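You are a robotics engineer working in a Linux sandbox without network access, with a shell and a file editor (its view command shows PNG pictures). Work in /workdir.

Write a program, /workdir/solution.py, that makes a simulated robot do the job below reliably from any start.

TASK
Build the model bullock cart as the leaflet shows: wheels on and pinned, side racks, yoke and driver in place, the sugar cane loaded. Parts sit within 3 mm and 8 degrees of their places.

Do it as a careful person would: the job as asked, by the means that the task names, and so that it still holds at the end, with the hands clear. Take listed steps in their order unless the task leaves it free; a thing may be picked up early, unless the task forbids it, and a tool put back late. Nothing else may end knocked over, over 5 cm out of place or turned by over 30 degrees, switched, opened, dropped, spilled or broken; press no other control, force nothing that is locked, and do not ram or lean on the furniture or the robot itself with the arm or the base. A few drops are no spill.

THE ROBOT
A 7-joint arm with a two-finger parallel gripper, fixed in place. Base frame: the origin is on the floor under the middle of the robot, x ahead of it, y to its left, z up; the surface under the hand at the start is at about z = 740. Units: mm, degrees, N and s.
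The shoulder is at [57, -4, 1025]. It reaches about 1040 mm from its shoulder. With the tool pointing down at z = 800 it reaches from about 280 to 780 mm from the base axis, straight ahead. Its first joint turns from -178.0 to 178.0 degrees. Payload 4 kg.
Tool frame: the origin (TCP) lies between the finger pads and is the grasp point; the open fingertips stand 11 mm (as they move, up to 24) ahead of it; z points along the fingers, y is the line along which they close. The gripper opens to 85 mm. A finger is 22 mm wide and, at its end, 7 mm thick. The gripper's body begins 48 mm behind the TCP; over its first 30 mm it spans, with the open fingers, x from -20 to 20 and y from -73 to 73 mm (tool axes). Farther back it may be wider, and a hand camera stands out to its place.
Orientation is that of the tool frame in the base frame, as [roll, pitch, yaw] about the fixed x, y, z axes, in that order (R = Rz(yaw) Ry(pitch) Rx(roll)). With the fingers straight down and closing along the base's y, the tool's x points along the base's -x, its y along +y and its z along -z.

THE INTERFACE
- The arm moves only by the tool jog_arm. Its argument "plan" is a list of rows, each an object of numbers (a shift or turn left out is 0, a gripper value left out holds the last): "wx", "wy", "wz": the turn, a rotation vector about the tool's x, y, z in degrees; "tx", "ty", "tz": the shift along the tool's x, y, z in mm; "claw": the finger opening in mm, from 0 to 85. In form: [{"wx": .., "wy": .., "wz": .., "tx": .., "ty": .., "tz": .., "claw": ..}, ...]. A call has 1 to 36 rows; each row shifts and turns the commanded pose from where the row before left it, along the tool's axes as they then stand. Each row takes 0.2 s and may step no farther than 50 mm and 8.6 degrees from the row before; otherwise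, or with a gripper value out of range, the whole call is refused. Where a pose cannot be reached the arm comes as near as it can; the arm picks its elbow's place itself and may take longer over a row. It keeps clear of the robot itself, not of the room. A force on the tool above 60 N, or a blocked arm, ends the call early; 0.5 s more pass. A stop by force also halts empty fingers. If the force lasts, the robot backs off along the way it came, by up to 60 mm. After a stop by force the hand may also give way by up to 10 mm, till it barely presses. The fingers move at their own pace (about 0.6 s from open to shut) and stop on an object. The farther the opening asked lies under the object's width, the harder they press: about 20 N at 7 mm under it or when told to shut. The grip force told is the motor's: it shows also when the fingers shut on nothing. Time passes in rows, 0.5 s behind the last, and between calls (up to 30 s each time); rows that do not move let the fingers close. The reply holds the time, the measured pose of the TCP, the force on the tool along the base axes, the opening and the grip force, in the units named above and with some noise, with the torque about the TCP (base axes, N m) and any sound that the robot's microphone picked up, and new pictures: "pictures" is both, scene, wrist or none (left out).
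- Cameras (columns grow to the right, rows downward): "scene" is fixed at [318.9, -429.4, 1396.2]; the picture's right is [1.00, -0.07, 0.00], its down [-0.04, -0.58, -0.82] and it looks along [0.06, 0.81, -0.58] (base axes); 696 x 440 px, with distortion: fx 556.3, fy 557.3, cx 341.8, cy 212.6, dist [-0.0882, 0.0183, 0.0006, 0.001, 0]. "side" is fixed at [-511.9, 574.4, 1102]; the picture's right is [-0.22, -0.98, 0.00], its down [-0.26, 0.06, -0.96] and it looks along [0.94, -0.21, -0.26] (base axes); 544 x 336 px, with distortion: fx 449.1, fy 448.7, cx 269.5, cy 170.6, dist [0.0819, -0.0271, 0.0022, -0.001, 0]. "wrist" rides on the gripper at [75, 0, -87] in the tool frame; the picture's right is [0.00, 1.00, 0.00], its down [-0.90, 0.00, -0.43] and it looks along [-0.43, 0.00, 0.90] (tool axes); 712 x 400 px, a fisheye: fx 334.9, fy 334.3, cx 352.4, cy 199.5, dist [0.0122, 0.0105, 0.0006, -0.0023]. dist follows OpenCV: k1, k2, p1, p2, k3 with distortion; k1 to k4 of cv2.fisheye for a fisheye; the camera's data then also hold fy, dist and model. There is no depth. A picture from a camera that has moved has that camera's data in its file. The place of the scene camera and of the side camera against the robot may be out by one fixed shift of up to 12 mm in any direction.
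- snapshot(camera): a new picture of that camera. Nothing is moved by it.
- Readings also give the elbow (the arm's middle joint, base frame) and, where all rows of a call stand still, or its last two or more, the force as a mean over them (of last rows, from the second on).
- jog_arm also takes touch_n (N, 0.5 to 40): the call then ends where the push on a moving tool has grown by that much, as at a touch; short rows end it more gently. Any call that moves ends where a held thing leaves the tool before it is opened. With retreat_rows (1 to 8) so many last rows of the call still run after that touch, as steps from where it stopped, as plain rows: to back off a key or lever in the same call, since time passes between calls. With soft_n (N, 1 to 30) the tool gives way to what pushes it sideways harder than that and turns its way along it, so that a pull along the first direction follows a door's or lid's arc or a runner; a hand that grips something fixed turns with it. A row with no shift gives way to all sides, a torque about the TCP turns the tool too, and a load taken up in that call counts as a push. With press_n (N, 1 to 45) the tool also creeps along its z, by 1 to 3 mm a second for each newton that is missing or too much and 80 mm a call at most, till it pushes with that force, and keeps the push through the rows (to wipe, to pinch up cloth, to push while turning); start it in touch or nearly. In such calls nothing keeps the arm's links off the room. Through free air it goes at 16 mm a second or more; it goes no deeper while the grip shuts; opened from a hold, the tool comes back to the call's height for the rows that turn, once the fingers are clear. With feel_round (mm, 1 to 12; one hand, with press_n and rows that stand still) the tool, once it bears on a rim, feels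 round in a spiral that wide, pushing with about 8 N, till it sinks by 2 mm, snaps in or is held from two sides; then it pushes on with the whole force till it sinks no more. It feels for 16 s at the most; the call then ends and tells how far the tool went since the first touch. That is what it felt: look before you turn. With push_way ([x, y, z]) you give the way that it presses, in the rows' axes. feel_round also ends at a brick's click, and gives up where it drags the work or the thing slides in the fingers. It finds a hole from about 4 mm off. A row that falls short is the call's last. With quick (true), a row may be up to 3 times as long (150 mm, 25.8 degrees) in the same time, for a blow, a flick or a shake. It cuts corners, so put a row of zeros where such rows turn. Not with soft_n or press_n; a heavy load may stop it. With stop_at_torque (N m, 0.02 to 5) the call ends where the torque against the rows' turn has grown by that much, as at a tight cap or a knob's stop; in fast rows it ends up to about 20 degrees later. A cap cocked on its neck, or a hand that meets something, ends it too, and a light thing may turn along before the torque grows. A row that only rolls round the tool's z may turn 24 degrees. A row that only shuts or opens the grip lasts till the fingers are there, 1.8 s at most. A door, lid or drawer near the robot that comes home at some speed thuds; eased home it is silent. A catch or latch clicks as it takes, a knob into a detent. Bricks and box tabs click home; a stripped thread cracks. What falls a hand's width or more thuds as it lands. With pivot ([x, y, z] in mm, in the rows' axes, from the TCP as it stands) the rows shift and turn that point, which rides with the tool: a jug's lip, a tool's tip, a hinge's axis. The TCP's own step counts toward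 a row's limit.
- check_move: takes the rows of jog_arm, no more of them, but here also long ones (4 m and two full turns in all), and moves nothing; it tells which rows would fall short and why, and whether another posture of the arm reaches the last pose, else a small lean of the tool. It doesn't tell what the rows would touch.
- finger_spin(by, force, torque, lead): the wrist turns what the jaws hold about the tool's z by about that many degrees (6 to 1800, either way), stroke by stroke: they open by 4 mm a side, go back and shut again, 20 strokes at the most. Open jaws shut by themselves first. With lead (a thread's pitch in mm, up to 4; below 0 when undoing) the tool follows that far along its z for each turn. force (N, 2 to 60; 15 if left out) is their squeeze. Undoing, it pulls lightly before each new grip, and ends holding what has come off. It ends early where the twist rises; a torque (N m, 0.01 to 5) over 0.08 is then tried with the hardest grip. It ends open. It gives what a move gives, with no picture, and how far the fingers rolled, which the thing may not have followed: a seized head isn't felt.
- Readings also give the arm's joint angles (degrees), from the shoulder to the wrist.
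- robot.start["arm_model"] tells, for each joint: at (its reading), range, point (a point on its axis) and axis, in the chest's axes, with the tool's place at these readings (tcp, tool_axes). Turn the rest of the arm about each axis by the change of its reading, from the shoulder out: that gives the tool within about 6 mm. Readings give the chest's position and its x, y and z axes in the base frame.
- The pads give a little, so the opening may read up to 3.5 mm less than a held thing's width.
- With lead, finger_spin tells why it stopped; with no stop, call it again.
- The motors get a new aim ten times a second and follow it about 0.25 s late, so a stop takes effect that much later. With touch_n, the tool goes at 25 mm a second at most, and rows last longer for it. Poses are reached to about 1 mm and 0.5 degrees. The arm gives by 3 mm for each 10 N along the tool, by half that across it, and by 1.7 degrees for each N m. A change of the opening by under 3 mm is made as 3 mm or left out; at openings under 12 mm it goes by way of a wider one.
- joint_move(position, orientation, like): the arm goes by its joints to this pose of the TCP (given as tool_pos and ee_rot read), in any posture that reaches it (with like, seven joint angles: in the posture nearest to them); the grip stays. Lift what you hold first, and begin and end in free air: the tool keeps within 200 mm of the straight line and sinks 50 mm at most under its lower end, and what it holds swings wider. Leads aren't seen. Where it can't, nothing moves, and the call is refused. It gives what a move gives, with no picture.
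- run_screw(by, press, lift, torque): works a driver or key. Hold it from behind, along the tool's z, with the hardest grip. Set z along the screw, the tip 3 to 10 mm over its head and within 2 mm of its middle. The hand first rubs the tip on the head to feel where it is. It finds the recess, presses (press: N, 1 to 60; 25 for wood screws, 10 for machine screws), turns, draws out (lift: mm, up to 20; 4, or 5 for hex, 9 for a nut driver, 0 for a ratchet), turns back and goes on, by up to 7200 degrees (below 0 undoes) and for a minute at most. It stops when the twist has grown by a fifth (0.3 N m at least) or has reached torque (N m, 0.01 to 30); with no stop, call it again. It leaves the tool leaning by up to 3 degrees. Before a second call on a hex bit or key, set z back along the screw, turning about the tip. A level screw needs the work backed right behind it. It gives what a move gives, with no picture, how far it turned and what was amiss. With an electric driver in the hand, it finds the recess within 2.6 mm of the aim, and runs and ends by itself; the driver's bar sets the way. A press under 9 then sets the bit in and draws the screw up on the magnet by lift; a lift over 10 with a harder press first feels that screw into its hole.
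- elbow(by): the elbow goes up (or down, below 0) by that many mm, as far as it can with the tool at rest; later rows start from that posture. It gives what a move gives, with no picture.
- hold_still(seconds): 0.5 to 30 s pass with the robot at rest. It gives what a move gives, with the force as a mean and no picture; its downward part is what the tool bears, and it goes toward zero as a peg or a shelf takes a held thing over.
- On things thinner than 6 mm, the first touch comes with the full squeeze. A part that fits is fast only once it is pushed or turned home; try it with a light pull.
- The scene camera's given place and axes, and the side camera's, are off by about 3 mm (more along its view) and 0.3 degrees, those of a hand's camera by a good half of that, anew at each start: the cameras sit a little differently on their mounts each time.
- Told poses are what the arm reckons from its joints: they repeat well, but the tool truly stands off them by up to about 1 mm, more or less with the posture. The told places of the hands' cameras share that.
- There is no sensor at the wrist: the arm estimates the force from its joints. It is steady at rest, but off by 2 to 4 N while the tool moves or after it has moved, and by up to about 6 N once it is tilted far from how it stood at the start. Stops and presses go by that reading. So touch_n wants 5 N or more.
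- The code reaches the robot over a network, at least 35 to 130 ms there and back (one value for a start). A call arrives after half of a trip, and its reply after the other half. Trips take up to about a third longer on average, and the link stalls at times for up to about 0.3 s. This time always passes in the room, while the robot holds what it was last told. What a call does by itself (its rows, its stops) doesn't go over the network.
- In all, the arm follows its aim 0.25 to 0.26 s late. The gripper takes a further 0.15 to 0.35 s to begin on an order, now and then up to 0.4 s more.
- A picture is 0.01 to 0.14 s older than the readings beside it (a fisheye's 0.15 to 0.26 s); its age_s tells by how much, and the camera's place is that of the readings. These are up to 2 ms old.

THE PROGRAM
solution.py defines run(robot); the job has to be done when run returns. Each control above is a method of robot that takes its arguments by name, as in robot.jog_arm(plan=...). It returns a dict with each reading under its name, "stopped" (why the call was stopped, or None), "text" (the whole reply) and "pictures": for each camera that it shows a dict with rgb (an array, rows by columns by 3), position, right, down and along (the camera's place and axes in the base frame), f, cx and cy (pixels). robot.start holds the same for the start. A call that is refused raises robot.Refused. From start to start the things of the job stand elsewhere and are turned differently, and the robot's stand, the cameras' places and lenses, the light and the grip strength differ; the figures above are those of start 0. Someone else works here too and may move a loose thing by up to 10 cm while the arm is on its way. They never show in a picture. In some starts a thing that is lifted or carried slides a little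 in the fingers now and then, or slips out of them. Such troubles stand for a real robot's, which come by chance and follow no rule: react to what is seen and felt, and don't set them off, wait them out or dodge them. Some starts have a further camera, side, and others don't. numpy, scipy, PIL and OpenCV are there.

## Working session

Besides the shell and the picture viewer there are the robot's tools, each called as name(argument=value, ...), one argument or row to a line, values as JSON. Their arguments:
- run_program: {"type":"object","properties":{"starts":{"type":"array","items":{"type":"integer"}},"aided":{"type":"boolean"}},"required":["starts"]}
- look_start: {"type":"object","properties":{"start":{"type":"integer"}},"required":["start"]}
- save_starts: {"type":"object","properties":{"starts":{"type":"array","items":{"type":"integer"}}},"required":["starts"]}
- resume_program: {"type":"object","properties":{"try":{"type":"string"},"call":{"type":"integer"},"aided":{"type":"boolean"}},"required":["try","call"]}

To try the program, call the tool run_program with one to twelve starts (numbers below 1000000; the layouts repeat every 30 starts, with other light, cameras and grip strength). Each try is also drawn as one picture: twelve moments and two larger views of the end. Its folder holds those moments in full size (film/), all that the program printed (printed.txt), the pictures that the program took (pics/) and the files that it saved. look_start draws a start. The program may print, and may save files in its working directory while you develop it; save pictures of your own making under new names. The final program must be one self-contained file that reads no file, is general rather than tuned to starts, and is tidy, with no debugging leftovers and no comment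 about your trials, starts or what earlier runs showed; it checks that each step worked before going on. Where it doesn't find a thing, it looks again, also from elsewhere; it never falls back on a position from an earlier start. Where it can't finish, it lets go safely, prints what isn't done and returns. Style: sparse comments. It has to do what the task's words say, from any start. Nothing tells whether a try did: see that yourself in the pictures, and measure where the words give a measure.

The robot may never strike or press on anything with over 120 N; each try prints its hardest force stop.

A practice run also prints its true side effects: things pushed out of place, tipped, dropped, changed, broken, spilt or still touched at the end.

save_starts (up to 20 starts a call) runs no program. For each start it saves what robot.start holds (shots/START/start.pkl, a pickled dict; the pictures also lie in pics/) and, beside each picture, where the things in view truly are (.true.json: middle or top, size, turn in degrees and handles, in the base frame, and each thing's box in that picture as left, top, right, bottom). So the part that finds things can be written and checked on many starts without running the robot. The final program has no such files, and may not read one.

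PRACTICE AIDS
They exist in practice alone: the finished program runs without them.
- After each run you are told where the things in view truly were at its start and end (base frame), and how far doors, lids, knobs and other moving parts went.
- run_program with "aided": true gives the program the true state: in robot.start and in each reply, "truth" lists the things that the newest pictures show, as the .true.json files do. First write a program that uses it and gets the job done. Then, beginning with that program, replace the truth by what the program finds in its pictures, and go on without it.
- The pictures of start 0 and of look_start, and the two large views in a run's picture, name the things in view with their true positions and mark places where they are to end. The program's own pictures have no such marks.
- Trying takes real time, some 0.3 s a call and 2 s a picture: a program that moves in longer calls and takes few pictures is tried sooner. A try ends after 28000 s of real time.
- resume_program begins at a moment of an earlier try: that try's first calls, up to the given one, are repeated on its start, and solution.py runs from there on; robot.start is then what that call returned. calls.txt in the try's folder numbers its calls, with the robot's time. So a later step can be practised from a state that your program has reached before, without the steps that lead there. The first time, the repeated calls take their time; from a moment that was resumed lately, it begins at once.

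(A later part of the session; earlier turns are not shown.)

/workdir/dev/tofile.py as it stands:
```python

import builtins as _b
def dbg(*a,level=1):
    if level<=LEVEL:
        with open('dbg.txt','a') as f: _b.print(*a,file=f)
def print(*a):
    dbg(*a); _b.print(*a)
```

```bash
cd /workdir; wc -l src/*.py; cat build.py; cat src/a_geometry.py src/b_models.py
```

```text
  193 src/a_geometry.py
  281 src/b_models.py
  337 src/c_vision.py
  196 src/d_world.py
  312 src/e_plan.py
  594 src/f_task.py
 1913 total
import glob,re,sys
src=''.join(open(f).read() for f in sorted(glob.glob('/workdir/src/*.py')))
if 'final' in sys.argv: src=''.join(l for l in src.splitlines(True) if not re.match(r'\s*dbg\w*\(',l))
else: src+='\n'+open('/workdir/dev/hooks.py').read()+open('/workdir/dev/tofile.py').read()+''.join('\n'+open(f).read() for f in sys.argv[1:])
open('/workdir/solution.py','w').write(src); compile(src,'s','exec'); print(len(src.splitlines()),'lines')
"""Builds the model bullock cart: wheels, linch pins, side racks, yoke, driver, sugar cane.

Everything is found by fitting solid models to the wrist camera's pictures.
Poses are 4x4 matrices in the base frame; lengths are in mm, angles in degrees.
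"""
from collections import namedtuple
from contextlib import suppress
from functools import cached_property, lru_cache
from itertools import islice, product

import cv2
import numpy as np
from scipy.ndimage import gaussian_filter1d, median_filter
from scipy.spatial import ConvexHull
from scipy.spatial.transform import Rotation

TABLE = 740.0
X, Y, Z = np.eye(3)
inv = np.linalg.inv
norm = np.linalg.norm
rng = np.random.default_rng(0)


class Trouble(Exception):
    """A step didn't work; the table is looked over before going on."""


class Blocked(Trouble):
    """The held part can't go in as planned."""


# ---------------------------------------------------------------- geometry

def unit(v):
    return v / (norm(v, axis=-1, keepdims=True) + 1e-12)


def motion(step):
    """Pose (or poses) from a shift and a rotation vector."""
    step = np.asarray(step, float)
    T = np.zeros(step.shape[:-1] + (4, 4))
    T[..., :3, :3] = Rotation.from_rotvec(step[..., 3:], degrees=True).as_matrix()
    T[..., :3, 3] = step[..., :3]
    T[..., 3, 3] = 1
    return T


def shift(x=0, y=0, z=0):
    return motion([x, y, z, 0, 0, 0])


def turn(axis, degrees):
    return motion([0, 0, 0, *(axis * degrees)])


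def rotvec(T):
    return Rotation.from_matrix(T[..., :3, :3]).as_rotvec(degrees=True)


def carry(T, points):
    return points @ np.swapaxes(T[..., :3, :3], -1, -2) + T[..., None, :3, 3]


def nudge(T, step):
    """Shifts a pose and turns it about its own origin, along the base axes."""
    step = motion(step)
    result = step @ T
    result[..., :3, 3] = T[..., :3, 3] + step[..., :3, 3]
    return result


def moved(T, by):
    return shift(*by) @ T


def swing(a, b):
    """The shortest turn from one direction to another, as a step."""
    return np.r_[0, 0, 0, unit(np.cross(a, b)) * angle(a, b)]


def turned(A, B):
    return norm(rotvec(inv(A) @ B), axis=-1)


def alike(A, B, distance, degrees):
    return norm((A - B)[:3, 3]) < distance and turned(A, B) < degrees


def frame(origin, z, x):
    z = unit(z)
    x = unit(x - z * (x @ z))
    T = shift(*origin)
    T[:3, :3] = np.column_stack([x, np.cross(z, x), z])
    return T


def angle(a, b):
    return np.degrees(np.arccos(np.clip((unit(a) * unit(b)).sum(-1), -1, 1)))


def bearing(v):
    return np.degrees(np.arctan2(v[1], v[0]))


def wrap(degrees):
    return (degrees + 180) % 360 - 180


class Solid:
    """A convex piece of one colour."""

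    def __init__(self, colour, corners):
        self.colour = COLOUR[colour]
        self.corners = np.array(corners, float)
        self.hull = ConvexHull(self.corners)
        self.planes = np.unique(self.hull.equations.round(5) + 0.0, axis=0)
        self.middle = (self.corners.min(0) + self.corners.max(0)) / 2
        self.radius = norm(self.corners - self.middle, axis=1).max()

    def distance(self, points):
        return (points @ self.planes[:, :3].T + self.planes[:, 3]).max(1)

    def pierce(self, origin, rays):
        slope = rays @ self.planes[:, :3].T
        reach = -(self.planes[:, :3] @ origin + self.planes[:, 3]) / np.where(slope == 0, 1e-12, slope)
        enter = np.where(slope < 0, reach, 0).max(1)
        leave = np.where(slope >= 0, reach, np.inf).min(1)
        return np.where(enter < leave, enter, np.inf)

    def surface(self, spacing):
        """Rows of point, normal, colour."""
        a, b, c = self.corners[self.hull.simplices].transpose(1, 0, 2)
        area = norm(np.cross(b - a, c - a), axis=1) / 2
        count = int(area.sum() / spacing ** 2) + 1
        k = np.searchsorted(area.cumsum(), (np.arange(count) + 0.5) / count * area.sum())
        u, v = np.sqrt(rng.random((count, 1))), rng.random((count, 1))
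        points = a[k] + u * (b[k] - a[k]) + u * v * (c[k] - b[k])
        return np.column_stack([points, self.hull.equations[k, :3], np.full(count, self.colour)])

    def edges(self, spacing):
        """Rows of point, direction, the normals on both sides, length, colour."""
        rows, normals = [], self.hull.equations[:, :3]
        for face, (corners, others) in enumerate(zip(self.hull.simplices, self.hull.neighbors)):
            for k, other in enumerate(others):
                if other > face and normals[face] @ normals[other] < 0.99999:
                    a, b = self.corners[np.delete(corners, k)]
                    count = max(1, round(norm(b - a) / spacing))
                    rest = [*unit(b - a), *normals[face], *normals[other], norm(b - a) / count, self.colour]
                    rows += [[*(a + (b - a) * (i + 0.5) / count), *rest] for i in range(count)]
        return np.array(rows)


def span(size):
    return (-size, size) if np.isscalar(size) else size


def box(colour, xs, ys, zs):
    return Solid(colour, [(x, y, z) for x in span(xs) for y in span(ys) for z in span(zs)])


def lathe(colour, axis, at, profile):
    """Turned piece; the profile lists (place along the axis, radius)."""
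    count = 4 * int(np.ceil(2 * np.sqrt(max(r for _, r in profile))))
    t = np.arange(count)[:, None] * 2 * np.pi / count
    ring = np.cos(t) * np.roll(axis, 1) + np.sin(t) * np.roll(axis, 2)
    return Solid(colour, np.vstack([np.add(at, axis * h) + ring * r for h, r in profile]))


def rod(colour, axis, at, ends, radius):
    return lathe(colour, axis, at, [(h, radius) for h in span(ends)])


def ball(colour, axis, at, length, radius):
    t = np.radians(np.arange(-75, 76, 25))
    return lathe(colour, axis, at, list(zip(length * np.sin(t), radius * np.cos(t))))


def cast(placed, origin, rays):
    """Depth and colour of what the rays meet first, given (solids, pose) pairs."""
    depth = np.full(len(rays), np.inf)
    colour = np.full(len(rays), COLOUR["table"])
    for solids, pose in placed:
        start, local = (origin - pose[:3, 3]) @ pose[:3, :3], rays @ pose[:3, :3]
        for solid in solids:
            to = solid.middle - start
            k = np.nonzero(local @ to > np.sqrt(to @ to - solid.radius ** 2)
                           if norm(to) > solid.radius else np.ones(len(rays), bool))[0]
            hit = solid.pierce(start, local[k])
            nearer = hit < depth[k]
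            depth[k[nearer]], colour[k[nearer]] = hit[nearer], solid.colour
    return depth, colour


# ---------------------------------------------------------------- models

# Ranges of hue, saturation and brightness (relative to the table's); overexposed pixels count as the brightest.
ALL_HUES, GLARE = (-180, 180), (1.95, 9)
PALETTE = {
    "any": [(ALL_HUES, (0, 1), (0, 9))],
    "table": [(ALL_HUES, (0, .16), (.6, 1.15))],
    "white": [(ALL_HUES, (0, .2), (1.05, 9))],
    "dark": [(ALL_HUES, (0, 1), (0, .7))],
    "hole": [(ALL_HUES, (0, 1), (0, .9))],
    "red": [((-12, 12), (.4, 1), (.25, 9))],
    "skin": [((15, 36), (.3, .8), (.4, 9)), ((15, 50), (.2, .8), GLARE)],
    "wood": [((24, 35), (.33, .48), (.4, 9)), ((24, 54), (.2, .48), GLARE)],
    "plain wood": [((24, 35), (.33, .48), (.4, 1.7))],
    "orange": [((18, 56), (.28, 1), (.7, 9)), ((18, 66), (.14, 1), GLARE)],
    "brass": [((30, 80), (.52, 1), (.2, 9)), ((39, 70), (.22, 1), (.8, 9))],
    "yellow": [((40, 68), (.2, 1), (.5, 9)), ((40, 68), (.1, 1), GLARE)],
    "green": [((105, 165), (.22, 1), (.2, 9))],
    "blue": [((-150, -120), (.35, 1), (.25, 9))],
    "purple": [((-65, -18), (.22, 1), (.2, 9))],
}
COLOUR = {name: k for k, name in enumerate(PALETTE)}
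SIDES = (-1, 1)
AMPLE = 20.0
ORIGIN = (0, 0, 0)
UPRIGHT = np.eye(4)
OUTLOOKS = unit(np.array([p for p in np.ndindex(5, 5, 5) if 0 in p or 4 in p]) - 2.0)


class Bulk:
    def __init__(self, solids):
        self.solids = solids
        self.corners = np.vstack([s.corners for s in solids])
        self.size = norm(np.ptp(self.corners, axis=0))
        self.low, self.high = self.corners.min(0) - AMPLE, self.corners.max(0) + AMPLE

    def gap(self, points):
        points = points[((points > self.low) & (points < self.high)).all(1)]
        gap = AMPLE
        for solid in self.solids if len(points) else ():
            near = points[norm(points - solid.middle, axis=1) < solid.radius + gap]
            gap = min(gap, solid.distance(near).min(initial=AMPLE))
        return gap


def lowest(bulk, pose):
    return carry(pose, bulk.corners)[:, 2].min()


class Shape(Bulk):
    def __init__(self, solids, spacing, key, rests=None):
        super().__init__(solids)
        self.key, self.rests = COLOUR[key], rests
        self.edges = np.vstack([s.edges(spacing / 2) for s in solids if s.colour != COLOUR["any"]])
        skin = self.outside(np.vstack([s.surface(spacing / 2) for s in solids]))
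        skin = skin[rng.permutation(len(skin))]
        self.cloud = np.vstack([skin[:len(skin) // 4, :3], self.outside(self.corners)])
        telling = skin[:, 6] != COLOUR["any"]
        self.dots = skin[telling if rests else telling & (skin[:, 5] > 0.3)][:1200]

    @cached_property
    def exposed(self):
        """For each outlook, which dots the thing itself leaves in sight."""
        sights = [(eye, self.dots[:, :3] - eye) for eye in OUTLOOKS * 300]
        return np.array([cast([(self.solids, UPRIGHT)], eye, unit(to))[0] > norm(to, axis=1) - 4 for eye, to in sights])

    def outside(self, rows):
        return rows[np.all([s.distance(rows[:, :3]) > -0.02 for s in self.solids], axis=0)]


def cart_shape():
    """Origin on the table under the axle's middle; the bullocks stand towards -y."""
    solids = [box("green", 87.9, (-245.2, 64.9), (9.9, 11.4)), box("any", 87.9, (-245.2, 64.9), (0, 9.9)),
              box("yellow", 37, (-90, 60.1), (64.2, 78)),
              box("red", 41, 9.5, (12, 64.3)), box("red", 5.9, (-210.4, -90), (64.4, 73.7)),
              box("red", 3.6, (-201.9, -195), (73.5, 91.3)), rod("hole", Z, (0, -74.1, 77.9), 0.15, 5.6),
              lathe("dark", X, (0, 0, 56), [(-84.7, 4), (-82.7, 5.85), (82.7, 5.85), (84.7, 4)])]
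    for s in SIDES:
        solids += [rod("hole", Z, (28 * s, 40 * t, 77.9), 0.15, 3.6) for t in SIDES]
        solids += [box("any", (37 * s - 19, 37 * s + 19), (-190, -98), (12, 80)),
                   box("any", (37 * s - 16, 37 * s + 16), (-240, -208), (45, 92)),
                   box("any", (37 * s - 12, 37 * s + 12), (-208, -190), (45, 72))]
    return Shape(solids, 5, "green")


def leaflet_shape():
    """Origin at the middle of its foot; it leans back towards +y and is known by the green in its pictures."""
    lower_edges = [[(-194, 184), (-173, 171), (-126, 194)], [(-114, 182), (-95, 171), (-66, 186)],
                   [(-35, 182), (-16, 171), (15, 186)], [(134, 172), (166, 153), (195, 166)],
                   [(-110, 45), (-92, 32), (-46, 54)], [(-31, 56), (2, 35), (74, 69)],
                   [(88, 38), (196, 38)], [(88, 88), (168, 88)]]
    lean = turn(X, -27)
    solids = [Solid("green", carry(lean, np.array([(x, y, z + up) for x, z in ends for y in (-0.5, 0) for up in (0, 10)])))
              for line in lower_edges for ends in zip(line, line[1:])]
    solids += [Solid("any", carry(lean, box("any", 212, (0, 4), (0, 299)).corners)), box("any", 150, (10, 140), (0, 12))]
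    return Shape(solids, 8, "green")


def wheel_shape():
    solids = [rod("dark", Z, ORIGIN, 6, 42)]
    for s in SIDES:
        solids += [rod("red", Z, (0, 0, 6 * s), 0.1, 40.8), rod("any", Z, (0, 0, 6 * s), 0.2, 33),
                   lathe("red", Z, ORIGIN, [(0, 13.7), (12 * s, 10.5)]), rod("hole", Z, (0, 0, 12 * s), 0.1, 6.6)]
    return Shape(solids, 3, "red", [UPRIGHT, turn(Y, 90)])


def pin_shape():
    solids = [lathe("brass", Z, ORIGIN, [(0, 5.9), (12, 5.9), (14, 4.4)]), rod("brass", Z, ORIGIN, (-13.7, 0), 2.2)]
    return Shape(solids, 1.5, "brass", [UPRIGHT, turn(Y, 90), turn(Y, 180)])


def rack_shape():
    solids = [box("blue", 4, 51.7, (-12.8, -5.6)), box("blue", 4, 51.7, (12.5, 23.1)), box("any", 2.3, 48, (-6, 13))]
    solids += [rod("any", Z, (0, 40 * s, 0), (-23, -13), 3) for s in SIDES]
    return Shape(solids, 2.5, "blue", [UPRIGHT, UPRIGHT, turn(Y, 90), turn(Y, 180)])


def yoke_shape():
    solids = [box("orange", 12.9, 9, 6.5)]
    for s in SIDES:
        solids += [rod("orange", X, ORIGIN, (13 * s, 50.4 * s), 6.6), rod("green", X, (47.9 * s, 0, 0), 2, 6.6),
                   lathe("orange", X, ORIGIN, [(51.5 * s, 4), (56 * s, 6.6), (60 * s, 4.5)]),
                   box("hole", 4.5, 4.5, (6.4 * s, 6.6 * s))]
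    return Shape(solids, 2.5, "orange", [UPRIGHT, turn(X, 90)])


def doll_shape():
    """It faces its -y."""
    at = (0, 0, -29.5)
    solids = [rod("white", Z, at, (0, 10), 5), lathe("white", Z, at, [(10, 10), (11.5, 11.5), (35, 11.5), (40, 5)]),
              rod("yellow", Z, at, (26.5, 28.5), 11.7), ball("skin", Z, (0, 0, 18.5), 9, 9),
              lathe("red", Z, at, [(52, 9.4), (57.5, 8.7), (58.7, 4)])]
    return Shape(solids, 2, "red", [UPRIGHT, turn(Y, 90)])


def cane_shape():
    """Seven sticks with pale cut ends, tied in two places."""
    sixths = [turn(Y, a) for a in range(0, 360, 60)]
    solids = [rod(colour, Y, at, length, radius) for at in [ORIGIN] + [11.2 * t[:3, 0] for t in sixths]
              for colour, length, radius in (("purple", 62.5, 5), ("any", 62.7, 4.9))]
    solids += [Solid("orange", carry(t @ shift(y=25 * s), box("any", 8.4, 0.8, (14, 15)).corners))
               for t in sixths for s in SIDES]
    return Shape(solids, 3.5, "purple", [UPRIGHT])


SHAPES = {"cart": cart_shape(), "board": Shape([box("wood", 120, 140, (0, 20))], 7, "wood"),
          "leaflet": leaflet_shape(), "wheel": wheel_shape(), "pin": pin_shape(), "rack": rack_shape(),
          "yoke": yoke_shape(), "driver": doll_shape(), "cane": cane_shape()}


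def fingertip(opening):
    """How far the fingertips stand ahead of the TCP."""
    return np.sqrt(57.5 ** 2 - (opening / 2 - 5.7) ** 2) - 33


def slabs(colour, half_width, outline):
    return [Solid(colour, [(x, s * y, z) for x in span(half_width) for y, z in outline]) for s in SIDES]


@lru_cache(maxsize=None)
def fingers(opening):
    """The fingers as the camera sees them, in the tool frame; the pads come first."""
    def disc(y, z):
        return [(y + 6.5 * np.cos(a), z + 6.5 * np.sin(a)) for a in np.arange(8) * np.pi / 4]

    h, t = opening / 2, fingertip(opening)
    crank = 0.58 - np.arcsin((h - 5.7) / 57.5)
    elbow = disc(30.6 + 31.7 * np.cos(crank), -85 + 31.7 * np.sin(crank))
    return (slabs("dark", (-10.6, 9.1), [(h + y, t - z) for y in (0, 3.05) for z in (0, 35.3)])
            + slabs("hole", (-10.6, 9.1), [(h + y, t - z) for y in (3.05, 8.35) for z in (0, 35.3)])
            + slabs("any", 9, [(h + 8, t - 7), (h + 13, t - 7), (h + 15, t - 14), (h + 15, t - 44), (h + 3, t - 44)])
            + slabs("any", 9, disc(h + 7, t - 46) + disc(h + 24.5, t - 53))
            + slabs("any", 15, disc(h + 7, t - 46) + disc(12.7, -79))
            + slabs("any", 15, disc(h + 24.5, t - 53) + elbow + disc(30.6, -85)) + [box("any", 38, 40, (-140, -63))])


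@lru_cache(maxsize=None)
def hand(opening):
    """All of the gripper and the wrist that could touch something."""
    h, t = opening / 2, fingertip(opening)
    return Bulk(slabs("any", 11, [(h + y, t - z) for y in (0, 8) for z in (0, 41)]) + fingers(opening)[4:]
                + [rod("any", Z, ORIGIN, (-360, -135), 48), box("any", (-57, -30), 25, (-116, -76)),
                   box("any", (38, 101), 25, (-116, -78)), box("any", (35, 82), 49, (-201, -134))])


class Body:
    def __init__(self, kind, pose, shape=None):
        self.kind, self.pose, self.shape = kind, pose, shape or SHAPES[kind]
        self.seat, self.doubted, self.tried = None, False, []

    @property
    def at(self):
        return self.pose[:3, 3]


def grips_at(tip, approach, closing, width, cost):
    """Tool poses in the part's frame, with the camera on either side, that put the fingertips at `tip`."""
    approach = unit(np.array(approach, float))
    origin = np.subtract(tip, approach * fingertip(width))
    return [Grip(frame(origin, approach, s * np.cross(closing, approach)), width, cost) for s in SIDES]


def slant(down, aside, degrees):
    return np.cos(np.radians(degrees)) * down + np.sin(np.radians(degrees)) * aside


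def corner_grips(corner, degrees, width, cost, side=1):
    """Slanted grips on a round part, with one corner of the pads at (x, z)."""
    tip = np.array([corner[0], 0, corner[1]]) + 11 * side * slant(X, -Z, degrees)
    return grips_at(tip, slant(-Z, -X, degrees), Y, width, cost)


def all_grips():
    grips = {"wheel": grips_at((28, 0, 0), -X, Z, 12, 0),
             "pin": grips_at((4, 0, 2), -Z, Y, 12, 0) + grips_at((0, 0, 3), -Z, Y, 12, 6),
             "driver": grips_at((0, 0, -8), -Z, Y, 23, 0), "rack": [], "yoke": [], "cane": [], "cart": []}
    for degrees in (20, 32, 45, 58):
        tip = 3.8 * Z + 11 * slant(-X, Z, degrees)
        grips["wheel"] += grips_at(tip, slant(-Z, -X, degrees), Y, 23, 40)
    for degrees, z in ((32, 6), (45, 6.5), (58, 9.5), (75, 15), (90, 18), (120, 18), (135, 14)):
        grips["pin"] += corner_grips((-4.6, z), degrees, 12, 40)
    for degrees, z in ((120, 4), (135, 6.5)):
        grips["pin"] += corner_grips((-4.6, z), degrees, 12, 50, -1)
    for degrees, z in ((25, -6), (45, -2), (58, 1), (75, 3), (90, 5), (120, -11), (135, -7)):
        for depth, cost in ((10, 30), (4.5, 70)):
            grips["driver"] += corner_grips((-depth, z), degrees, 23, cost, 1 if degrees <= 90 else -1)
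    for degrees, z in ((0, 2), (0, 8), (18, 4), (18, 10), (25, 10), (32, 10), (45, 12)):
        grips["rack"] += grips_at((0, 0, z), slant(-Z, Y, degrees), X, 8, degrees / 2 + z)
    for degrees in (0, 20, 45):
        grips["cart"] += grips_at((0, -72, 67 + degrees / 6), slant(-Z, Y, degrees), X, 74, degrees / 2)
        grips["yoke"] += grips_at((0, 0, -4.3 + degrees / 6), slant(-Z, X, degrees), Y, 18, degrees / 2)
    for degrees, y in ((-16, 67), (-8, 62), (0, 59), (20, 59), (45, 59)):
        grips["cane"] += grips_at((0, y, -9 + abs(degrees) / 8), slant(-Z, -Y, degrees), X, 33, abs(degrees) / 2 + y - 59)
    for (degrees, y), s in product(((0, 18), (28, 0), (28, -22), (45, 0), (45, -22)), SIDES):
        tip = (11 * np.sin(np.radians(degrees)) - 2.8, s * y, 5)
        grips["rack"] += grips_at(tip, slant(-X, s * Y, degrees), Z, 36, 40 + abs(y) / 2)
    for degrees, (x, lean) in product((0, 20, 70, 90, 110, 160), ((28, 0), (48, 25))):
        down = slant(-Z, Y, degrees)
        grips["yoke"] += grips_at(x * X + (2.5 - lean / 12) * down, slant(down, -X, lean), np.cross(down, X), 13, 50 + lean)
    grips["cane"] += grips_at((0, 0, -9), -Z, X, 33, 5)
    grips["pin"] += grips_at((-4.6, 0, 0), -X, Z, 28, 80)
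    grips["driver"] += grips_at((-4.5, 0, 0), -X, Z, 59, 80)
    return grips


Grip = namedtuple("Grip", "pose width cost")
GRIPS = all_grips()

# The turns under which a part looks the same.
SPINS = [turn(Z, a) for a in range(0, 360, 15)]
HALVES = [UPRIGHT, turn(Z, 180)]
TURNS = {"wheel": [flip @ spin for flip in (UPRIGHT, turn(X, 180)) for spin in SPINS], "pin": SPINS, "driver": SPINS,
         "rack": HALVES, "yoke": [flip @ half for flip in (UPRIGHT, turn(X, 180)) for half in HALVES],
         "cane": [turn(Y, a) @ half for a in range(0, 360, 60) for half in HALVES], "cart": [UPRIGHT]}
ROUND = ("wheel", "pin", "driver")
# How a part can be set down for a new grip; the yoke, set down on an edge, falls upright.
LAYS = {"wheel": [turn(Y, 90), UPRIGHT], "pin": [UPRIGHT, turn(Y, 90)], "driver": [UPRIGHT, turn(Y, 90)],
        "rack": [turn(X, 90), turn(Y, 90)], "yoke": [UPRIGHT, turn(X, 40), turn(X, 90)], "cane": [UPRIGHT]}


class Seat:
    """A part's place. It goes in along `way` with up to `push` N, engages `entry` mm before it is home,
    and may be let go any of the `drops` short of that."""

    def __init__(self, kind, pose, way, entry, push=6, drops=(0,)):
        self.kind, self.pose, self.way, self.entry, self.push, self.drops = kind, pose, way, entry, push, drops
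        self.sideways = way[2] > -0.5

    def on(self, base):
        return Seat(self.kind, base @ self.pose, base[:3, :3] @ self.way, self.entry, self.push, self.drops)


SEATS = ([Seat("wheel", shift(54.3 * s, 0, 56) @ turn(Y, -90), -s * X, 42.4, 10) for s in SIDES]
         + [Seat("pin", shift(74.3 * s, 0, 62), -Z, 14, 7, (0, 4, 7)) for s in SIDES]
         + [Seat("rack", shift(28 * s, 0, 91), -Z, 10, 11) for s in SIDES]
         + [Seat("yoke", shift(0, -198.4, 80.2), -Z, 18, 12), Seat("driver", shift(0, -74.1, 97.5), -Z, 10, 10, (0, 4)),
            Seat("cane", shift(0, 7.5, 93), -Z, 36)])
# What stands on the table, in the order in which it is best told from the rest.
STOCK = ("cart", "board", "board", "leaflet", "cane", "rack", "rack", "wheel", "wheel", "yoke", "driver", "pin", "pin")
```

```bash
cd /workdir; cat src/c_vision.py
```

```text
# ---------------------------------------------------------------- vision

def colour_table():
    """How well each cell of the colour cube, in units of the table's grey, suits each colour."""
    def within(value, low, high, soft):
        return np.clip(1 + np.minimum(value - low, high - value) / soft, 0, 1)

    cube = np.stack(np.meshgrid(*[(np.arange(64) + 0.5) / 32] * 3, indexing="ij"), -1).astype(np.float32)
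    hue, sat, value = cv2.cvtColor(cube.reshape(64, -1, 3), cv2.COLOR_RGB2HSV).reshape(-1, 3).T
    return np.stack([np.max([within(wrap(hue - np.mean(h)) + np.mean(h), *h, 6) * within(sat, *s, 0.08)
                             * within(value, *v, 0.15) for h, s, v in ranges], axis=0)
                     for ranges in PALETTE.values()], 1).astype(np.float32)


SUITS = colour_table()
COARSE = 3


def sample(image, uv):
    uv = uv.astype(np.float32)
    return cv2.remap(image, uv[..., 0], uv[..., 1], cv2.INTER_CUBIC, borderMode=cv2.BORDER_REPLICATE)


class Camera:
    """What is learnt about the wrist camera: its seat on the tool and its colour cast."""

    def __init__(self):
        self.mount, self.tints = None, []


class View:
    def __init__(self, camera, picture, tool, opening):
        self.camera, self.tool, self.opening = camera, tool, opening
        if camera.mount is None:
            camera.mount = inv(tool) @ frame(picture["position"], np.array(picture["along"]), np.array(picture["right"]))
        self.focal = np.array([picture["f"], picture["fy"]], np.float32)
        self.centre = np.array([picture["cx"], picture["cy"]], np.float32)
        self.dist = [float(k) for k in picture["dist"]]
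        self.rgb = picture["rgb"].astype(np.float32)
        self.size = np.array(self.rgb.shape[1::-1])
        u, v = np.meshgrid(*[np.arange(COARSE // 2, n + COARSE // 2, COARSE) for n in self.size])
        self.grid = np.stack([u, v], -1)
        self.free = np.isinf(self.render([])[0]) & (self.rgb.max(2) > 3)
        self.cells, self.blown = self.balance(), self.rgb.min(2) >= 235

    @property
    def pose(self):
        return self.tool @ self.camera.mount

    def balance(self):
        """Each pixel's cell in the colour cube."""
        value = self.rgb.mean(2) + 1
        tints = self.rgb / value[..., None]
        tint = np.median(self.camera.tints, axis=0) if self.camera.tints else np.ones(3, np.float32)
        for width in (0.3, 0.15, 0.1):
            grey = self.free & (np.ptp(tints / tint, axis=2) < width) & (value > 75)
            clean = grey & (self.rgb.max(2) < 250)
            if clean.mean() > 0.08:
                tint = np.median(tints[clean][::9], axis=0)
        if clean.mean() > 0.2:
            self.camera.tints.append(tint)
        usual = np.median(value[grey]) if grey.mean() > 0.03 else 160
        total, count = (cv2.blur(a.astype(np.float32), (121, 121)) for a in (value * grey, grey))
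        scaled = np.minimum(self.rgb / tint, 255 / tint.max()) / ((total + 0.2 * usual) / (count + 0.2))[..., None]
        scaled[self.rgb.max(2) >= 250] *= 4
        cell = (scaled / np.maximum(scaled.max(2, keepdims=True) / 1.99, 1) * 32).astype(np.int32)
        return cell[..., 0] * 4096 + cell[..., 1] * 64 + cell[..., 2]

    def grain(self, board):
        """How much each of a board's pixels is like the wood round it, or like a shadow on that."""
        window = (int(10000 / max(self.pose[2, 3] - TABLE, 120)) * 2 + 1,) * 2
        warm = weight = board * SUITS[:, [COLOUR["orange"], COLOUR["brass"], COLOUR["wood"]]].max(1)[self.cells]
        for limit in (45, 32) if board.any() else ():
            usual = (cv2.blur(self.rgb * weight[..., None], window) + 0.01) / (cv2.blur(weight, window) + 1e-4)[..., None]
            shade = np.minimum(self.rgb.sum(2) / usual.sum(2), 1.02)
            weight = warm * np.clip((limit - abs(self.rgb - usual * shade[..., None]).max(2)) / 12, 0, 1)
        return weight

    @cached_property
    def detail(self):
        return cv2.GaussianBlur(self.rgb, (0, 0), 1) - cv2.GaussianBlur(self.rgb, (0, 0), 5)

    def shades(self, pose, points):
        """The picture's detail at a thing's points, scaled so that the product of two samples is their likeness."""
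        shades = sample(self.detail, self.project(carry(pose, points))[None]).ravel()
        return unit(shades - shades.mean())

    def visible_dots(self, body, others):
        dots = body.shape.dots[:, :3]
        points = carry(body.pose, dots)
        uv = self.project(points)
        shown = self.trace(others + [body], uv)[0] > norm(points - self.pose[:3, 3], axis=1) - 1.5
        return dots[shown] if shown.sum() > 20 else dots

    def stretch(self, theta):
        t, k = theta * theta, self.dist
        return 1 + t * (k[0] + t * (k[1] + t * (k[2] + t * k[3])))

    def pixels(self, local):
        r = np.hypot(local[..., 0], local[..., 1]) + 1e-6
        theta = np.minimum(np.arctan2(r, local[..., 2]), 1.5)
        return local[..., :2] * (theta * self.stretch(theta) / r)[..., None] * self.focal + self.centre

    def project(self, points):
        return self.pixels(carry(inv(self.pose), points))

    def rays(self, uv):
        m = (uv - self.centre) / self.focal
        r = theta = norm(m, axis=-1, keepdims=True) + 1e-9
        for _ in range(4):
            theta = r / self.stretch(theta)
        return np.concatenate([m * np.sin(theta) / r, np.cos(theta)], -1) @ self.pose[:3, :3].T

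    def index(self, uv, margin=0):
        """Row and column of pixels, and which of them lie in the picture."""
        k = (uv + 0.5).astype(np.int32)
        u, v = np.clip(k[..., 0], margin, self.size[0] - 1 - margin), np.clip(k[..., 1], margin, self.size[1] - 1 - margin)
        return (v, u), (u == k[..., 0]) & (v == k[..., 1])

    def trace(self, bodies, uv):
        placed = [(b.shape.solids, b.pose) for b in bodies] + [(fingers(round(self.opening, 1)), self.tool)]
        return cast(placed, self.pose[:3, 3], self.rays(uv))

    def render(self, bodies):
        maps = self.trace(bodies, self.grid.reshape(-1, 2))
        return [m.reshape(self.grid.shape[:2]).repeat(COARSE, 0).repeat(COARSE, 1)[:self.size[1], :self.size[0]]
                for m in maps]

    def explain(self, bodies):
        """Notes how far the known things are, and how well they account for each pixel."""
        depth, colour = self.render(bodies)
        self.depth = np.where(self.rgb.max(2) > 3, depth, 0).astype(np.float32)
        self.known = self.grain(colour == COLOUR["wood"])
        colour = np.where(colour == COLOUR["wood"], COLOUR["plain wood"], colour)
        for c in np.unique(colour):
            region = cv2.dilate((colour == c).astype(np.uint8), np.ones((7, 7), np.uint8)) > 0
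            self.known[region] = np.maximum(self.known[region], SUITS[self.cells[region], c])

    def weigh(self, shape, poses, count):
        """Per pose: the share of the dots in sight, of those that suit their pixel, and of those that are news."""
        local = (inv(self.pose) @ poses).astype(np.float32)
        dots = shape.dots[:count].astype(np.float32)
        outlook = (np.einsum("ij,ijk->ik", -local[:, :3, 3], local[:, :3, :3]) @ OUTLOOKS.T).argmax(1)
        points = carry(local, dots[:, :3])
        normals = dots[:, 3:6] @ np.swapaxes(local[:, :3, :3], 1, 2)
        distance = np.sqrt(np.einsum("ijk,ijk->ij", points, points))
        at, inside = self.index(self.pixels(points))
        seen = np.maximum(-np.einsum("ijk,ijk->ij", points, normals) / distance, 0)
        suit = SUITS[self.cells[at], dots[:, 6].astype(int)]
        seen *= inside & (distance < self.depth[at] + 5) & shape.exposed[outlook, :count] & ((suit > 0.5) | ~self.blown[at])
        suit *= seen
        return np.array([seen.mean(1), suit.mean(1), (suit * (1 - self.known[at])).mean(1)])

    def edges(self, body, others, reach):
        """Pairs points on the body's outline with the picture's edges, up to `reach` pixels away."""
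        rows = body.shape.edges
        eye = carry(inv(body.pose), self.pose[None, :3, 3]) - rows[:, :3]
        rim = ((rows[:, 6:9] * eye).sum(1) > 0) != ((rows[:, 9:12] * eye).sum(1) > 0)
        rows, distance = rows[rim], norm(eye[rim], axis=1)
        uv, ahead, aside = (self.project(carry(body.pose, rows[:, :3] + 0.1 * step))
                            for step in (0, rows[:, 3:6], rows[:, 6:9] + rows[:, 9:12]))
        run = unit(ahead - uv)
        out = run[:, ::-1] * (1, -1)
        out *= np.sign(((aside - uv) * out).sum(1, keepdims=True))
        colour = rows[:, 13].astype(int)
        keep = self.index(uv, 4)[1]
        depth, colours = (m.reshape(3, -1) for m in self.trace(others + [body], np.vstack(
            [uv - 0.7 * out, uv + 0.7 * out, uv + 2.5 * out])))
        keep &= (colours[0] == colour) & (colours[1] != colour) & (colours[2] != colour)
        keep &= (depth[0] > distance - 6) & (depth[2] > distance - 12)
        weight = rows[:, 12] * norm(ahead - uv, axis=1) * 10
        rows, uv, run, out, colour, weight = (a[keep] for a in (rows, uv, run, out, colour, weight))
        if not len(rows):
            return np.zeros((0, 9))

        steps = np.arange(-reach - 2, reach + 2.1, 0.5)
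        line = uv[:, None] + steps[:, None] * out[:, None]
        profile = sum(sample(self.rgb, line + k * run[:, None]) for k in (-1, 0, 1)) / 3
        slope = norm(profile[:, 5:-3] - profile[:, 3:-5], axis=2)
        suit = SUITS[self.cells[self.index(line)[0]], colour[:, None]]
        appeal = np.sqrt(slope) * (0.15 + suit[:, :-8]) * (1.6 - suit[:, 8:])
        steps = steps[4:-4]
        best = (appeal / (1 + (steps / (reach + 1)) ** 2)).argmax(1)
        near = np.abs(steps - steps[best, None]) < 1.6
        peak = (slope * near).max(1)
        mass = np.maximum(slope - 0.6 * peak[:, None], 0) * near + 1e-9
        found = uv + out * ((mass * steps).sum(1) / mass.sum(1))[:, None]
        return np.column_stack([rows[:, :3], found, out, weight, peak > 9])


def weigh(shape, poses, views, count):
    return sum(view.weigh(shape, poses, count) for view in views)


def merit(shape, poses, views, count):
    seen, suit, news = weigh(shape, poses, views, count)
    lowest = carry(poses, shape.dots[:count, :3])[..., 2].min(1) - TABLE
    if not shape.rests:
        lowest = 0
    return news - 0.7 * (seen - suit) - 0.03 * np.maximum(-lowest - 3, 0) - 0.0005 * np.maximum(lowest - 12, 0)


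def climb(shape, pose, views, spread, rounds=12):
    """Random search for the pose that covers most of the thing's colours."""
    spread = np.array(spread, float)
    for k in range(rounds):
        steps = rng.normal(size=(70, 6)) * spread * (rng.random((70, 6)) < 0.7)
        steps[0] = 0
        merits = merit(shape, nudge(pose, steps), views, 200 if k < rounds - 3 else 500)
        pose = nudge(pose, steps[np.argsort(-merits)[:4]].T @ (0.55, 0.25, 0.12, 0.08))
        spread *= 0.82
    return pose


def guesses(shape, view, near, radius, heading, count=1000):
    """Poses that put a point of the thing's key colour on a pixel of that colour; half are set square to `heading`."""
    news = cv2.blur(SUITS[view.cells, shape.key] * (1 - view.known) * (view.depth > 0), (3, 3))
    _, blobs = cv2.connectedComponents((news > 0.4).astype(np.uint8))
    v, u = np.nonzero(blobs)
    eye, rays = view.pose[:3, 3], view.rays(np.column_stack([u, v]))
    ground = eye + rays * (TABLE + 20 - eye[2]) / np.minimum(rays[:, 2:], -0.05)
    chance = np.bincount(blobs[v, u])[blobs[v, u]] ** -0.7 * news[v, u] ** 2
    chance = chance * (norm(ground[:, :2] - near[:2], axis=1) < radius + shape.size / 2 + 40)
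    if not chance.any():
        return np.zeros((0, 4, 4))
    rays = rays[rng.choice(len(u), count, p=chance / chance.sum())]
    rests = np.array(shape.rests or [UPRIGHT])
    yaws = np.where(rng.random(count) < 0.5, rng.normal(heading, 10, count), rng.uniform(-180, 180, count))
    poses = nudge(rests[rng.integers(len(rests), size=count)], np.outer(yaws, [0] * 5 + [1]))
    marks = shape.dots[shape.dots[:, 6] == shape.key, :3]
    marks = carry(poses, marks[rng.integers(len(marks), size=(count, 1))])[:, 0]
    support = rng.choice([0, 0, 0, 6, 12, 20, 27, 78], count) if shape.rests else 0
    poses[:, 2, 3] = TABLE + support - (poses[:, 2, :3] @ shape.corners.T).min(1)
    distance = (poses[:, 2, 3] + marks[:, 2] - eye[2]) / rays[:, 2]
    poses[:, :3, 3] = eye + rays * distance[:, None] - marks
    return poses[(distance > 0) & (norm(poses[:, :2, 3] - near[:2], axis=1) < radius)]


def spread_of(shape, scale=1.0):
    step = scale * min(2 + shape.size / 12, 20)
    return [step, step, step, 10 * scale, 10 * scale, 18 * scale] if shape.rests else [step, step, 0, 0, 0, 8 * scale]


def search(shape, views, near, radius, heading):
    """The likeliest poses of a thing, given what the views have been told is there already."""
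    def ranked(poses):
        return poses[np.argsort(-merit(shape, poses, views, 100))[:300]]

    poses = np.vstack([guesses(shape, view, near, radius, heading) for view in views])
    if not len(poses):
        return []
    poses = ranked(poses)
    tries = np.repeat(poses[None], 9, 0)
    tries[1:] = nudge(tries[1:].reshape(-1, 4, 4),
                      rng.normal(size=(8 * len(poses), 6)) * spread_of(shape, 0.5)).reshape(8, -1, 4, 4)
    picks = merit(shape, tries.reshape(-1, 4, 4), views, 100).reshape(9, -1).argmax(0)
    starts = []
    for pose in ranked(tries[picks, np.arange(len(poses))]):
        close = [p for p in starts if norm(p[:2, 3] - pose[:2, 3]) < shape.size / 2]
        alike = [p for p in close if not shape.rests or angle(p[2, :3], pose[2, :3]) < 30]
        if len(starts) < 8 and len(close) < 4 and len(alike) < 2:
            starts.append(pose)
    return [climb(shape, pose, views, spread_of(shape, 0.7)) for pose in starts]


def solve(misses, weights, spread, step, reach):
    """Robust least squares for a step that is expected within `spread` of zero."""
    spread = np.asarray(spread, float)
    for _ in range(4):
        miss = misses(step)
        slopes = np.column_stack([(misses(step + 0.01 * e) - miss) / 0.01 for e in np.eye(len(step))])
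        scale = max(reach ** 2 / 20, 0.5, 1.5 * np.median(abs(miss)))
        w = weights / (1 + (miss / scale) ** 2) / scale ** 2 / 8
        step = step - np.linalg.solve(slopes.T @ (w[:, None] * slopes) + np.diag(spread ** -2),
                                      slopes.T @ (w * miss) + step * spread ** -2)
    return step


def misses_of(view, pairs, pose):
    return ((view.project(carry(pose, pairs[:, :3])) - pairs[:, 3:5]) * pairs[:, 5:7]).sum(1)


def refine(body, views, others, spread, reaches=(6, 3, 2, 2), axes=None):
    """Fits the body's outline to the pictures; returns the share of the outline that meets an edge.

    The spread is told along and about `axes`. A seventh unknown is how much glare and blur widen the thing.
    """
    axes = shift(*body.at) if axes is None else axes
    anchor, step = inv(axes) @ body.pose, np.zeros(7)

    def misses(step):
        pose = axes @ motion(step[:6]) @ anchor
        return np.concatenate([misses_of(v, p, pose) for v, p in zip(views, pairs)]) + step[6]

    for reach in reaches:
        pairs = [view.edges(body, others, reach) for view in views]
        length, real = np.vstack(pairs)[:, 7:].T
        if length.sum() < 20:
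            return 0.0
        step = solve(misses, length * real, [*spread, 0.25], step, reach)
        body.pose = axes @ motion(step[:6]) @ anchor
    return float((length * real * (abs(misses(step)) < 1)).sum() / length.sum())


def calibrate(camera, views):
    """Finds how the camera truly sits from where the finger pads appear."""
    def misses(step):
        camera.mount = told @ motion(step)
        return np.concatenate([misses_of(v, p, v.tool) for v, p in zip(views, pairs)])

    told, step = camera.mount, np.zeros(6)
    pads = Shape(fingers(round(views[0].opening, 1))[:4], 2, "dark")
    for reach in (10, 8, 5, 3, 2):
        pairs = [view.edges(Body("pads", view.tool, pads), [], reach) for view in views]
        step = solve(misses, np.vstack(pairs)[:, 7:].prod(1) / len(views), [1.3, 1.3, 1.8, 0.2, 0.2, 0.2], step, reach)
        camera.mount = told @ motion(step)


def eye_marks(doll, view):
    """Round the doll's head at the height of its eyes, per degree of bearing: how dark a spot is there, and how well seen."""
    t = np.radians(np.arange(360))
    out = np.column_stack([np.cos(t), np.sin(t), 0 * t])
    rings = np.array([doll.at + doll.pose[:3, 2] * z + out * 8.85 for z in (19.5, 20.2, 20.9)])
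    light = sample(view.rgb, view.project(rings))[..., 0].mean(0) + 1
    dark = np.clip(1 - light / median_filter(light, 55, mode="wrap"), 0, 1)
    facing = out @ unit((view.pose[:3, 3] - doll.at) * (1, 1, 0))
    return dark, np.clip((facing - 0.3) * 2, 0, 1)


def gaze(marks):
    """The bearing in which the doll looks, and how plainly both eyes were seen."""
    dark = sum(d * w for d, w in marks) / np.maximum(sum(w for _, w in marks), 0.7)
    dark = gaussian_filter1d(dark, 4, mode="wrap")
    pair = np.sqrt(np.roll(dark, 22) * np.roll(dark, -22))
    return pair.argmax(), pair.max()
```

```bash
cd /workdir; cat src/d_world.py
```

```text
# ---------------------------------------------------------------- what is where

Fit = namedtuple("Fit", "pose seen suit news outline")


def levelled(pose):
    return shift(*pose[:2, 3], TABLE) @ turn(Z, bearing(pose[:3, 0]))


def squared(kind, pose):
    """The same pose, with a round part's x axis pointing up or else away from the robot."""
    if kind not in ROUND:
        return pose
    return frame(pose[:3, 3], pose[:3, 2], Z if 4 < angle(pose[:3, 2], Z) < 176 else pose[:3, 3] * (1, 1, 0))


def rested(kind, pose, within):
    """The pose with its most nearly upright axis set upright, if that takes only a small turn."""
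    pose = squared(kind, pose)
    axis = pose[:3, np.argmax(abs(pose[2, :3]))]
    axis = axis * np.sign(axis[2])
    return nudge(pose, swing(axis, Z)) if angle(axis, Z) < within else pose


def stood_up(kind, pose):
    pose = max((pose @ t for t in TURNS.get(kind, [UPRIGHT])), key=lambda p: p[2, 2])
    middle = shift(*SHAPES[kind].dots[:, :3].mean(0))
    return nudge(pose @ middle, swing(pose[:3, 2] + 1e-6 * X, Z)) @ inv(middle)


def sound(kind, fit):
    return fit.seen > 0.08 and fit.suit > 0.45 and fit.news > 0.18 and fit.outline > (0.65 if kind == "pin" else 0.45)


class World:
    def __init__(self):
        self.bodies = []

    def all(self, kind):
        return [b for b in self.bodies if b.kind == kind]

    def besides(self, *bodies):
        return [b for b in self.bodies if b not in bodies]

    @property
    def cart(self):
        return self.all("cart")[0]

    def missing(self):
        return [kind for k, kind in enumerate(STOCK) if STOCK[:k + 1].count(kind) > len(self.all(kind))]

    def forget(self, body):
        """A lost part is searched for anew; the big things keep their last known places."""
        dbg("lost", body.kind)
        if body.shape.rests:
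            self.bodies.remove(body)

    def put(self, body, pose):
        """What is on the cart goes with it."""
        for rider in self.bodies:
            if body.kind == "cart" and rider.seat:
                rider.pose = pose @ inv(body.pose) @ rider.pose
        body.pose = squared(body.kind, pose)

    def fit(self, kind, pose, views, others):
        """Refines a pose and judges it; the views must have been told of the others."""
        body = Body(kind, pose)
        if body.shape.rests:
            body.pose = rested(kind, pose, 25 if kind == "pin" else 10)
            lean = 1.5 if kind in ("pin", "cane") and abs(body.pose[2, :3]).max() > 0.999 else 4
            outline = refine(body, views, others, [5, 5, 5, lean, lean, 10])
            sunk = max(TABLE - 1 - lowest(body.shape, body.pose), 0)
            sight = np.mean([view.pose[:3, 3] for view in views], axis=0) - body.at
            body.pose, outline = moved(body.pose, sight / sight[2] * sunk), outline - 0.02 * sunk
        else:
            body.pose = levelled(pose)
            outline = refine(body, views, others, [8, 8, 1, 0.07, 0.07, 4], (10, 6, 3, 2, 2))
        seen, suit, news = weigh(body.shape, body.pose[None], views, 1200)[:, 0]
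        return Fit(body.pose, seen, suit / (seen + 1e-9), news / (seen + 1e-9), outline)

    def rating(self, kind, fit, others):
        """Colour and outline speak for a pose; floating in the air or being upset speaks against it."""
        shape = SHAPES[kind]
        points = carry(fit.pose, shape.cloud)
        gap = points[:, 2].min() - TABLE
        for other in others:
            if gap > 3 and norm(other.at - fit.pose[:3, 3]) < other.shape.size + shape.size / 2:
                local = carry(inv(other.pose), points[points[:, 2] < fit.pose[2, 3] + 5])
                gap = min(gap, *(s.distance(local).min() for s in other.shape.solids))
        colour = (fit.news - 0.7 * (1 - fit.suit)) * min(fit.seen / 0.3, 1) + 0.1 * fit.seen
        upright = max((fit.pose @ t)[2, 2] for t in TURNS.get(kind, [UPRIGHT]))
        askew = turned(squared(kind, fit.pose), rested(kind, fit.pose, 90))
        return float(colour + fit.outline - 0.03 * max(gap - 3, 0) - 0.15 * (1 - upright) - 0.01 * min(askew, 10))

    def best(self, kind, poses, views, others, expected=None):
        def worth(fit):
            rating = self.rating(kind, fit, others)
            if expected is None:
                return rating
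            away = norm((fit.pose - expected)[:3, 3])
            return rating + 0.3 - away / 300 + (away < 15 and rating > 1) + 0.06 * (away < 3)

        merits = merit(SHAPES[kind], np.array(poses), views, 1200) if poses else []
        likely = [poses[k] for k in np.argsort(merits)[::-1][:5] if merits[k] > 0.4 * max(merits) - 0.05]
        if expected is not None:
            likely.append(expected)
        elif self.all("cart"):
            likely += [self.cart.pose @ s.pose for s in SEATS if s.kind == kind and all(b.seat is not s for b in others)]
        fits = [self.fit(kind, pose, views, others) for pose in likely]
        for fit in fits[:]:
            if kind in ("yoke", "rack", "pin", "cane") and turned(fit.pose, stood_up(kind, fit.pose)) > 4:
                fits.append(self.fit(kind, stood_up(kind, fit.pose), views, others))
        if kind == "board" and fits:
            likeliest = max(fits, key=worth).pose
            fits += [self.fit(kind, likeliest @ shift(20 * s, 20 * t) @ turn(Z, 90), views, others)
                     for s, t in product(SIDES, SIDES)]
        dbg(kind, [(f.pose[:3, 3].round(1).tolist(), round(angle(f.pose[:3, 2], Z)), *np.round(f[1:], 2).tolist(), round(self.rating(kind, f, others), 2)) for f in fits], level=2)
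        fit = max((fit for fit in fits if sound(kind, fit)), default=None, key=worth)
        return fit if fit and worth(fit) > 0.95 else None

    def locate(self, body, views, radius=140):
        """Finds a known thing again at or near its place."""
        riders = [b for b in self.bodies if b.seat and body.kind == "cart"]
        others = self.besides(body)
        for view in views:
            view.explain(others)
        shape = body.shape
        fit = None if shape.rests else self.fit(body.kind, body.pose, views, others)
        if not (fit and fit.suit > 0.3 and fit.outline > 0.75):
            if riders:
                others = self.besides(body, *riders)
                for view in views:
                    view.explain(others)
            poses = search(shape, views, body.at, radius, bearing(body.pose[:3, 0]))
            poses.append(climb(shape, body.pose, views, spread_of(shape, 0.6)))
            fit = self.best(body.kind, poses, views, others, body.pose)
        if fit:
            self.put(body, fit.pose)
        dbg_fit("locate", body, fit, views)
        return fit

    def astray(self, body, views):
        """Whether the pictures show the body's place without it; the views must have been told of all bodies."""
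        seen, suit, _ = weigh(body.shape, body.pose[None], views, 400)[:, 0]
        if seen < 0.08 * len(views):
            return False
        if body.kind in ("cart", "board"):
            pairs = [view.edges(body, self.besides(body), 8) for view in views]
            close = np.concatenate([abs(misses_of(v, p, body.pose)) < 6 for v, p in zip(views, pairs)])
            length, real = np.vstack(pairs)[:, 7:].T
            return (length * real * close).sum() < 0.45 * length.sum() - 30
        return suit < (0.15 if body.shape.size < 70 else 0.4) * seen

    def gone(self, bodies, views):
        for view in views:
            view.explain(self.bodies)
        return [body for body in bodies if self.astray(body, views)]

    def review(self, views, *skip):
        """Follows things that were moved, and forgets the parts that these views don't show any more."""
        for body in self.gone([b for b in self.besides(*skip) if not b.seat], views):
            if not self.locate(body, views):
                self.forget(body)

    def discover(self, views):
        for kind in self.missing():
            # A gleam on a thing that isn't known yet may have been taken for a pin.
            doubtful = [b for b in self.all("pin") if kind != "pin" and not b.seat]
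            others = self.besides(*doubtful)
            for view in views:
                view.explain(others)
            near = self.cart.at if self.all("cart") else views[len(views) // 2].tool[:3, 3]
            areas = [(near, 400 if kind == "leaflet" else 700)] * 2 + [(near, 350)]
            if SHAPES[kind].rests:
                areas[1:1] = [(board.at, 220) for board in self.all("board")]
            for middle, radius in areas:
                poses = search(SHAPES[kind], views, middle, radius, bearing(near) - 90)
                fit = self.best(kind, poses, views, others)
                if fit and fit.seen > 0.11:
                    body = Body(kind, squared(kind, fit.pose))
                    gleams = [b for b in doubtful if body.shape.rests
                              and body.shape.gap(carry(inv(body.pose) @ b.pose, b.shape.corners)) < -2]
                    self.bodies = self.besides(*gleams) + [body]
                    dbg_fit("found", body, fit, views)
                    break

    def error(self, part, seat):
        """A part's offset from a seat, in the cart's axes, and its angle to it."""
        pose = inv(self.cart.pose) @ part.pose
        if part.kind in ROUND:
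            tilt = min(angle((pose @ t)[:3, 2], seat.pose[:3, 2]) for t in TURNS[part.kind][::24])
        else:
            tilt = turned(seat.pose, pose @ np.array(TURNS[part.kind])).min()
        return pose[:3, 3] - seat.pose[:3, 3], tilt
```

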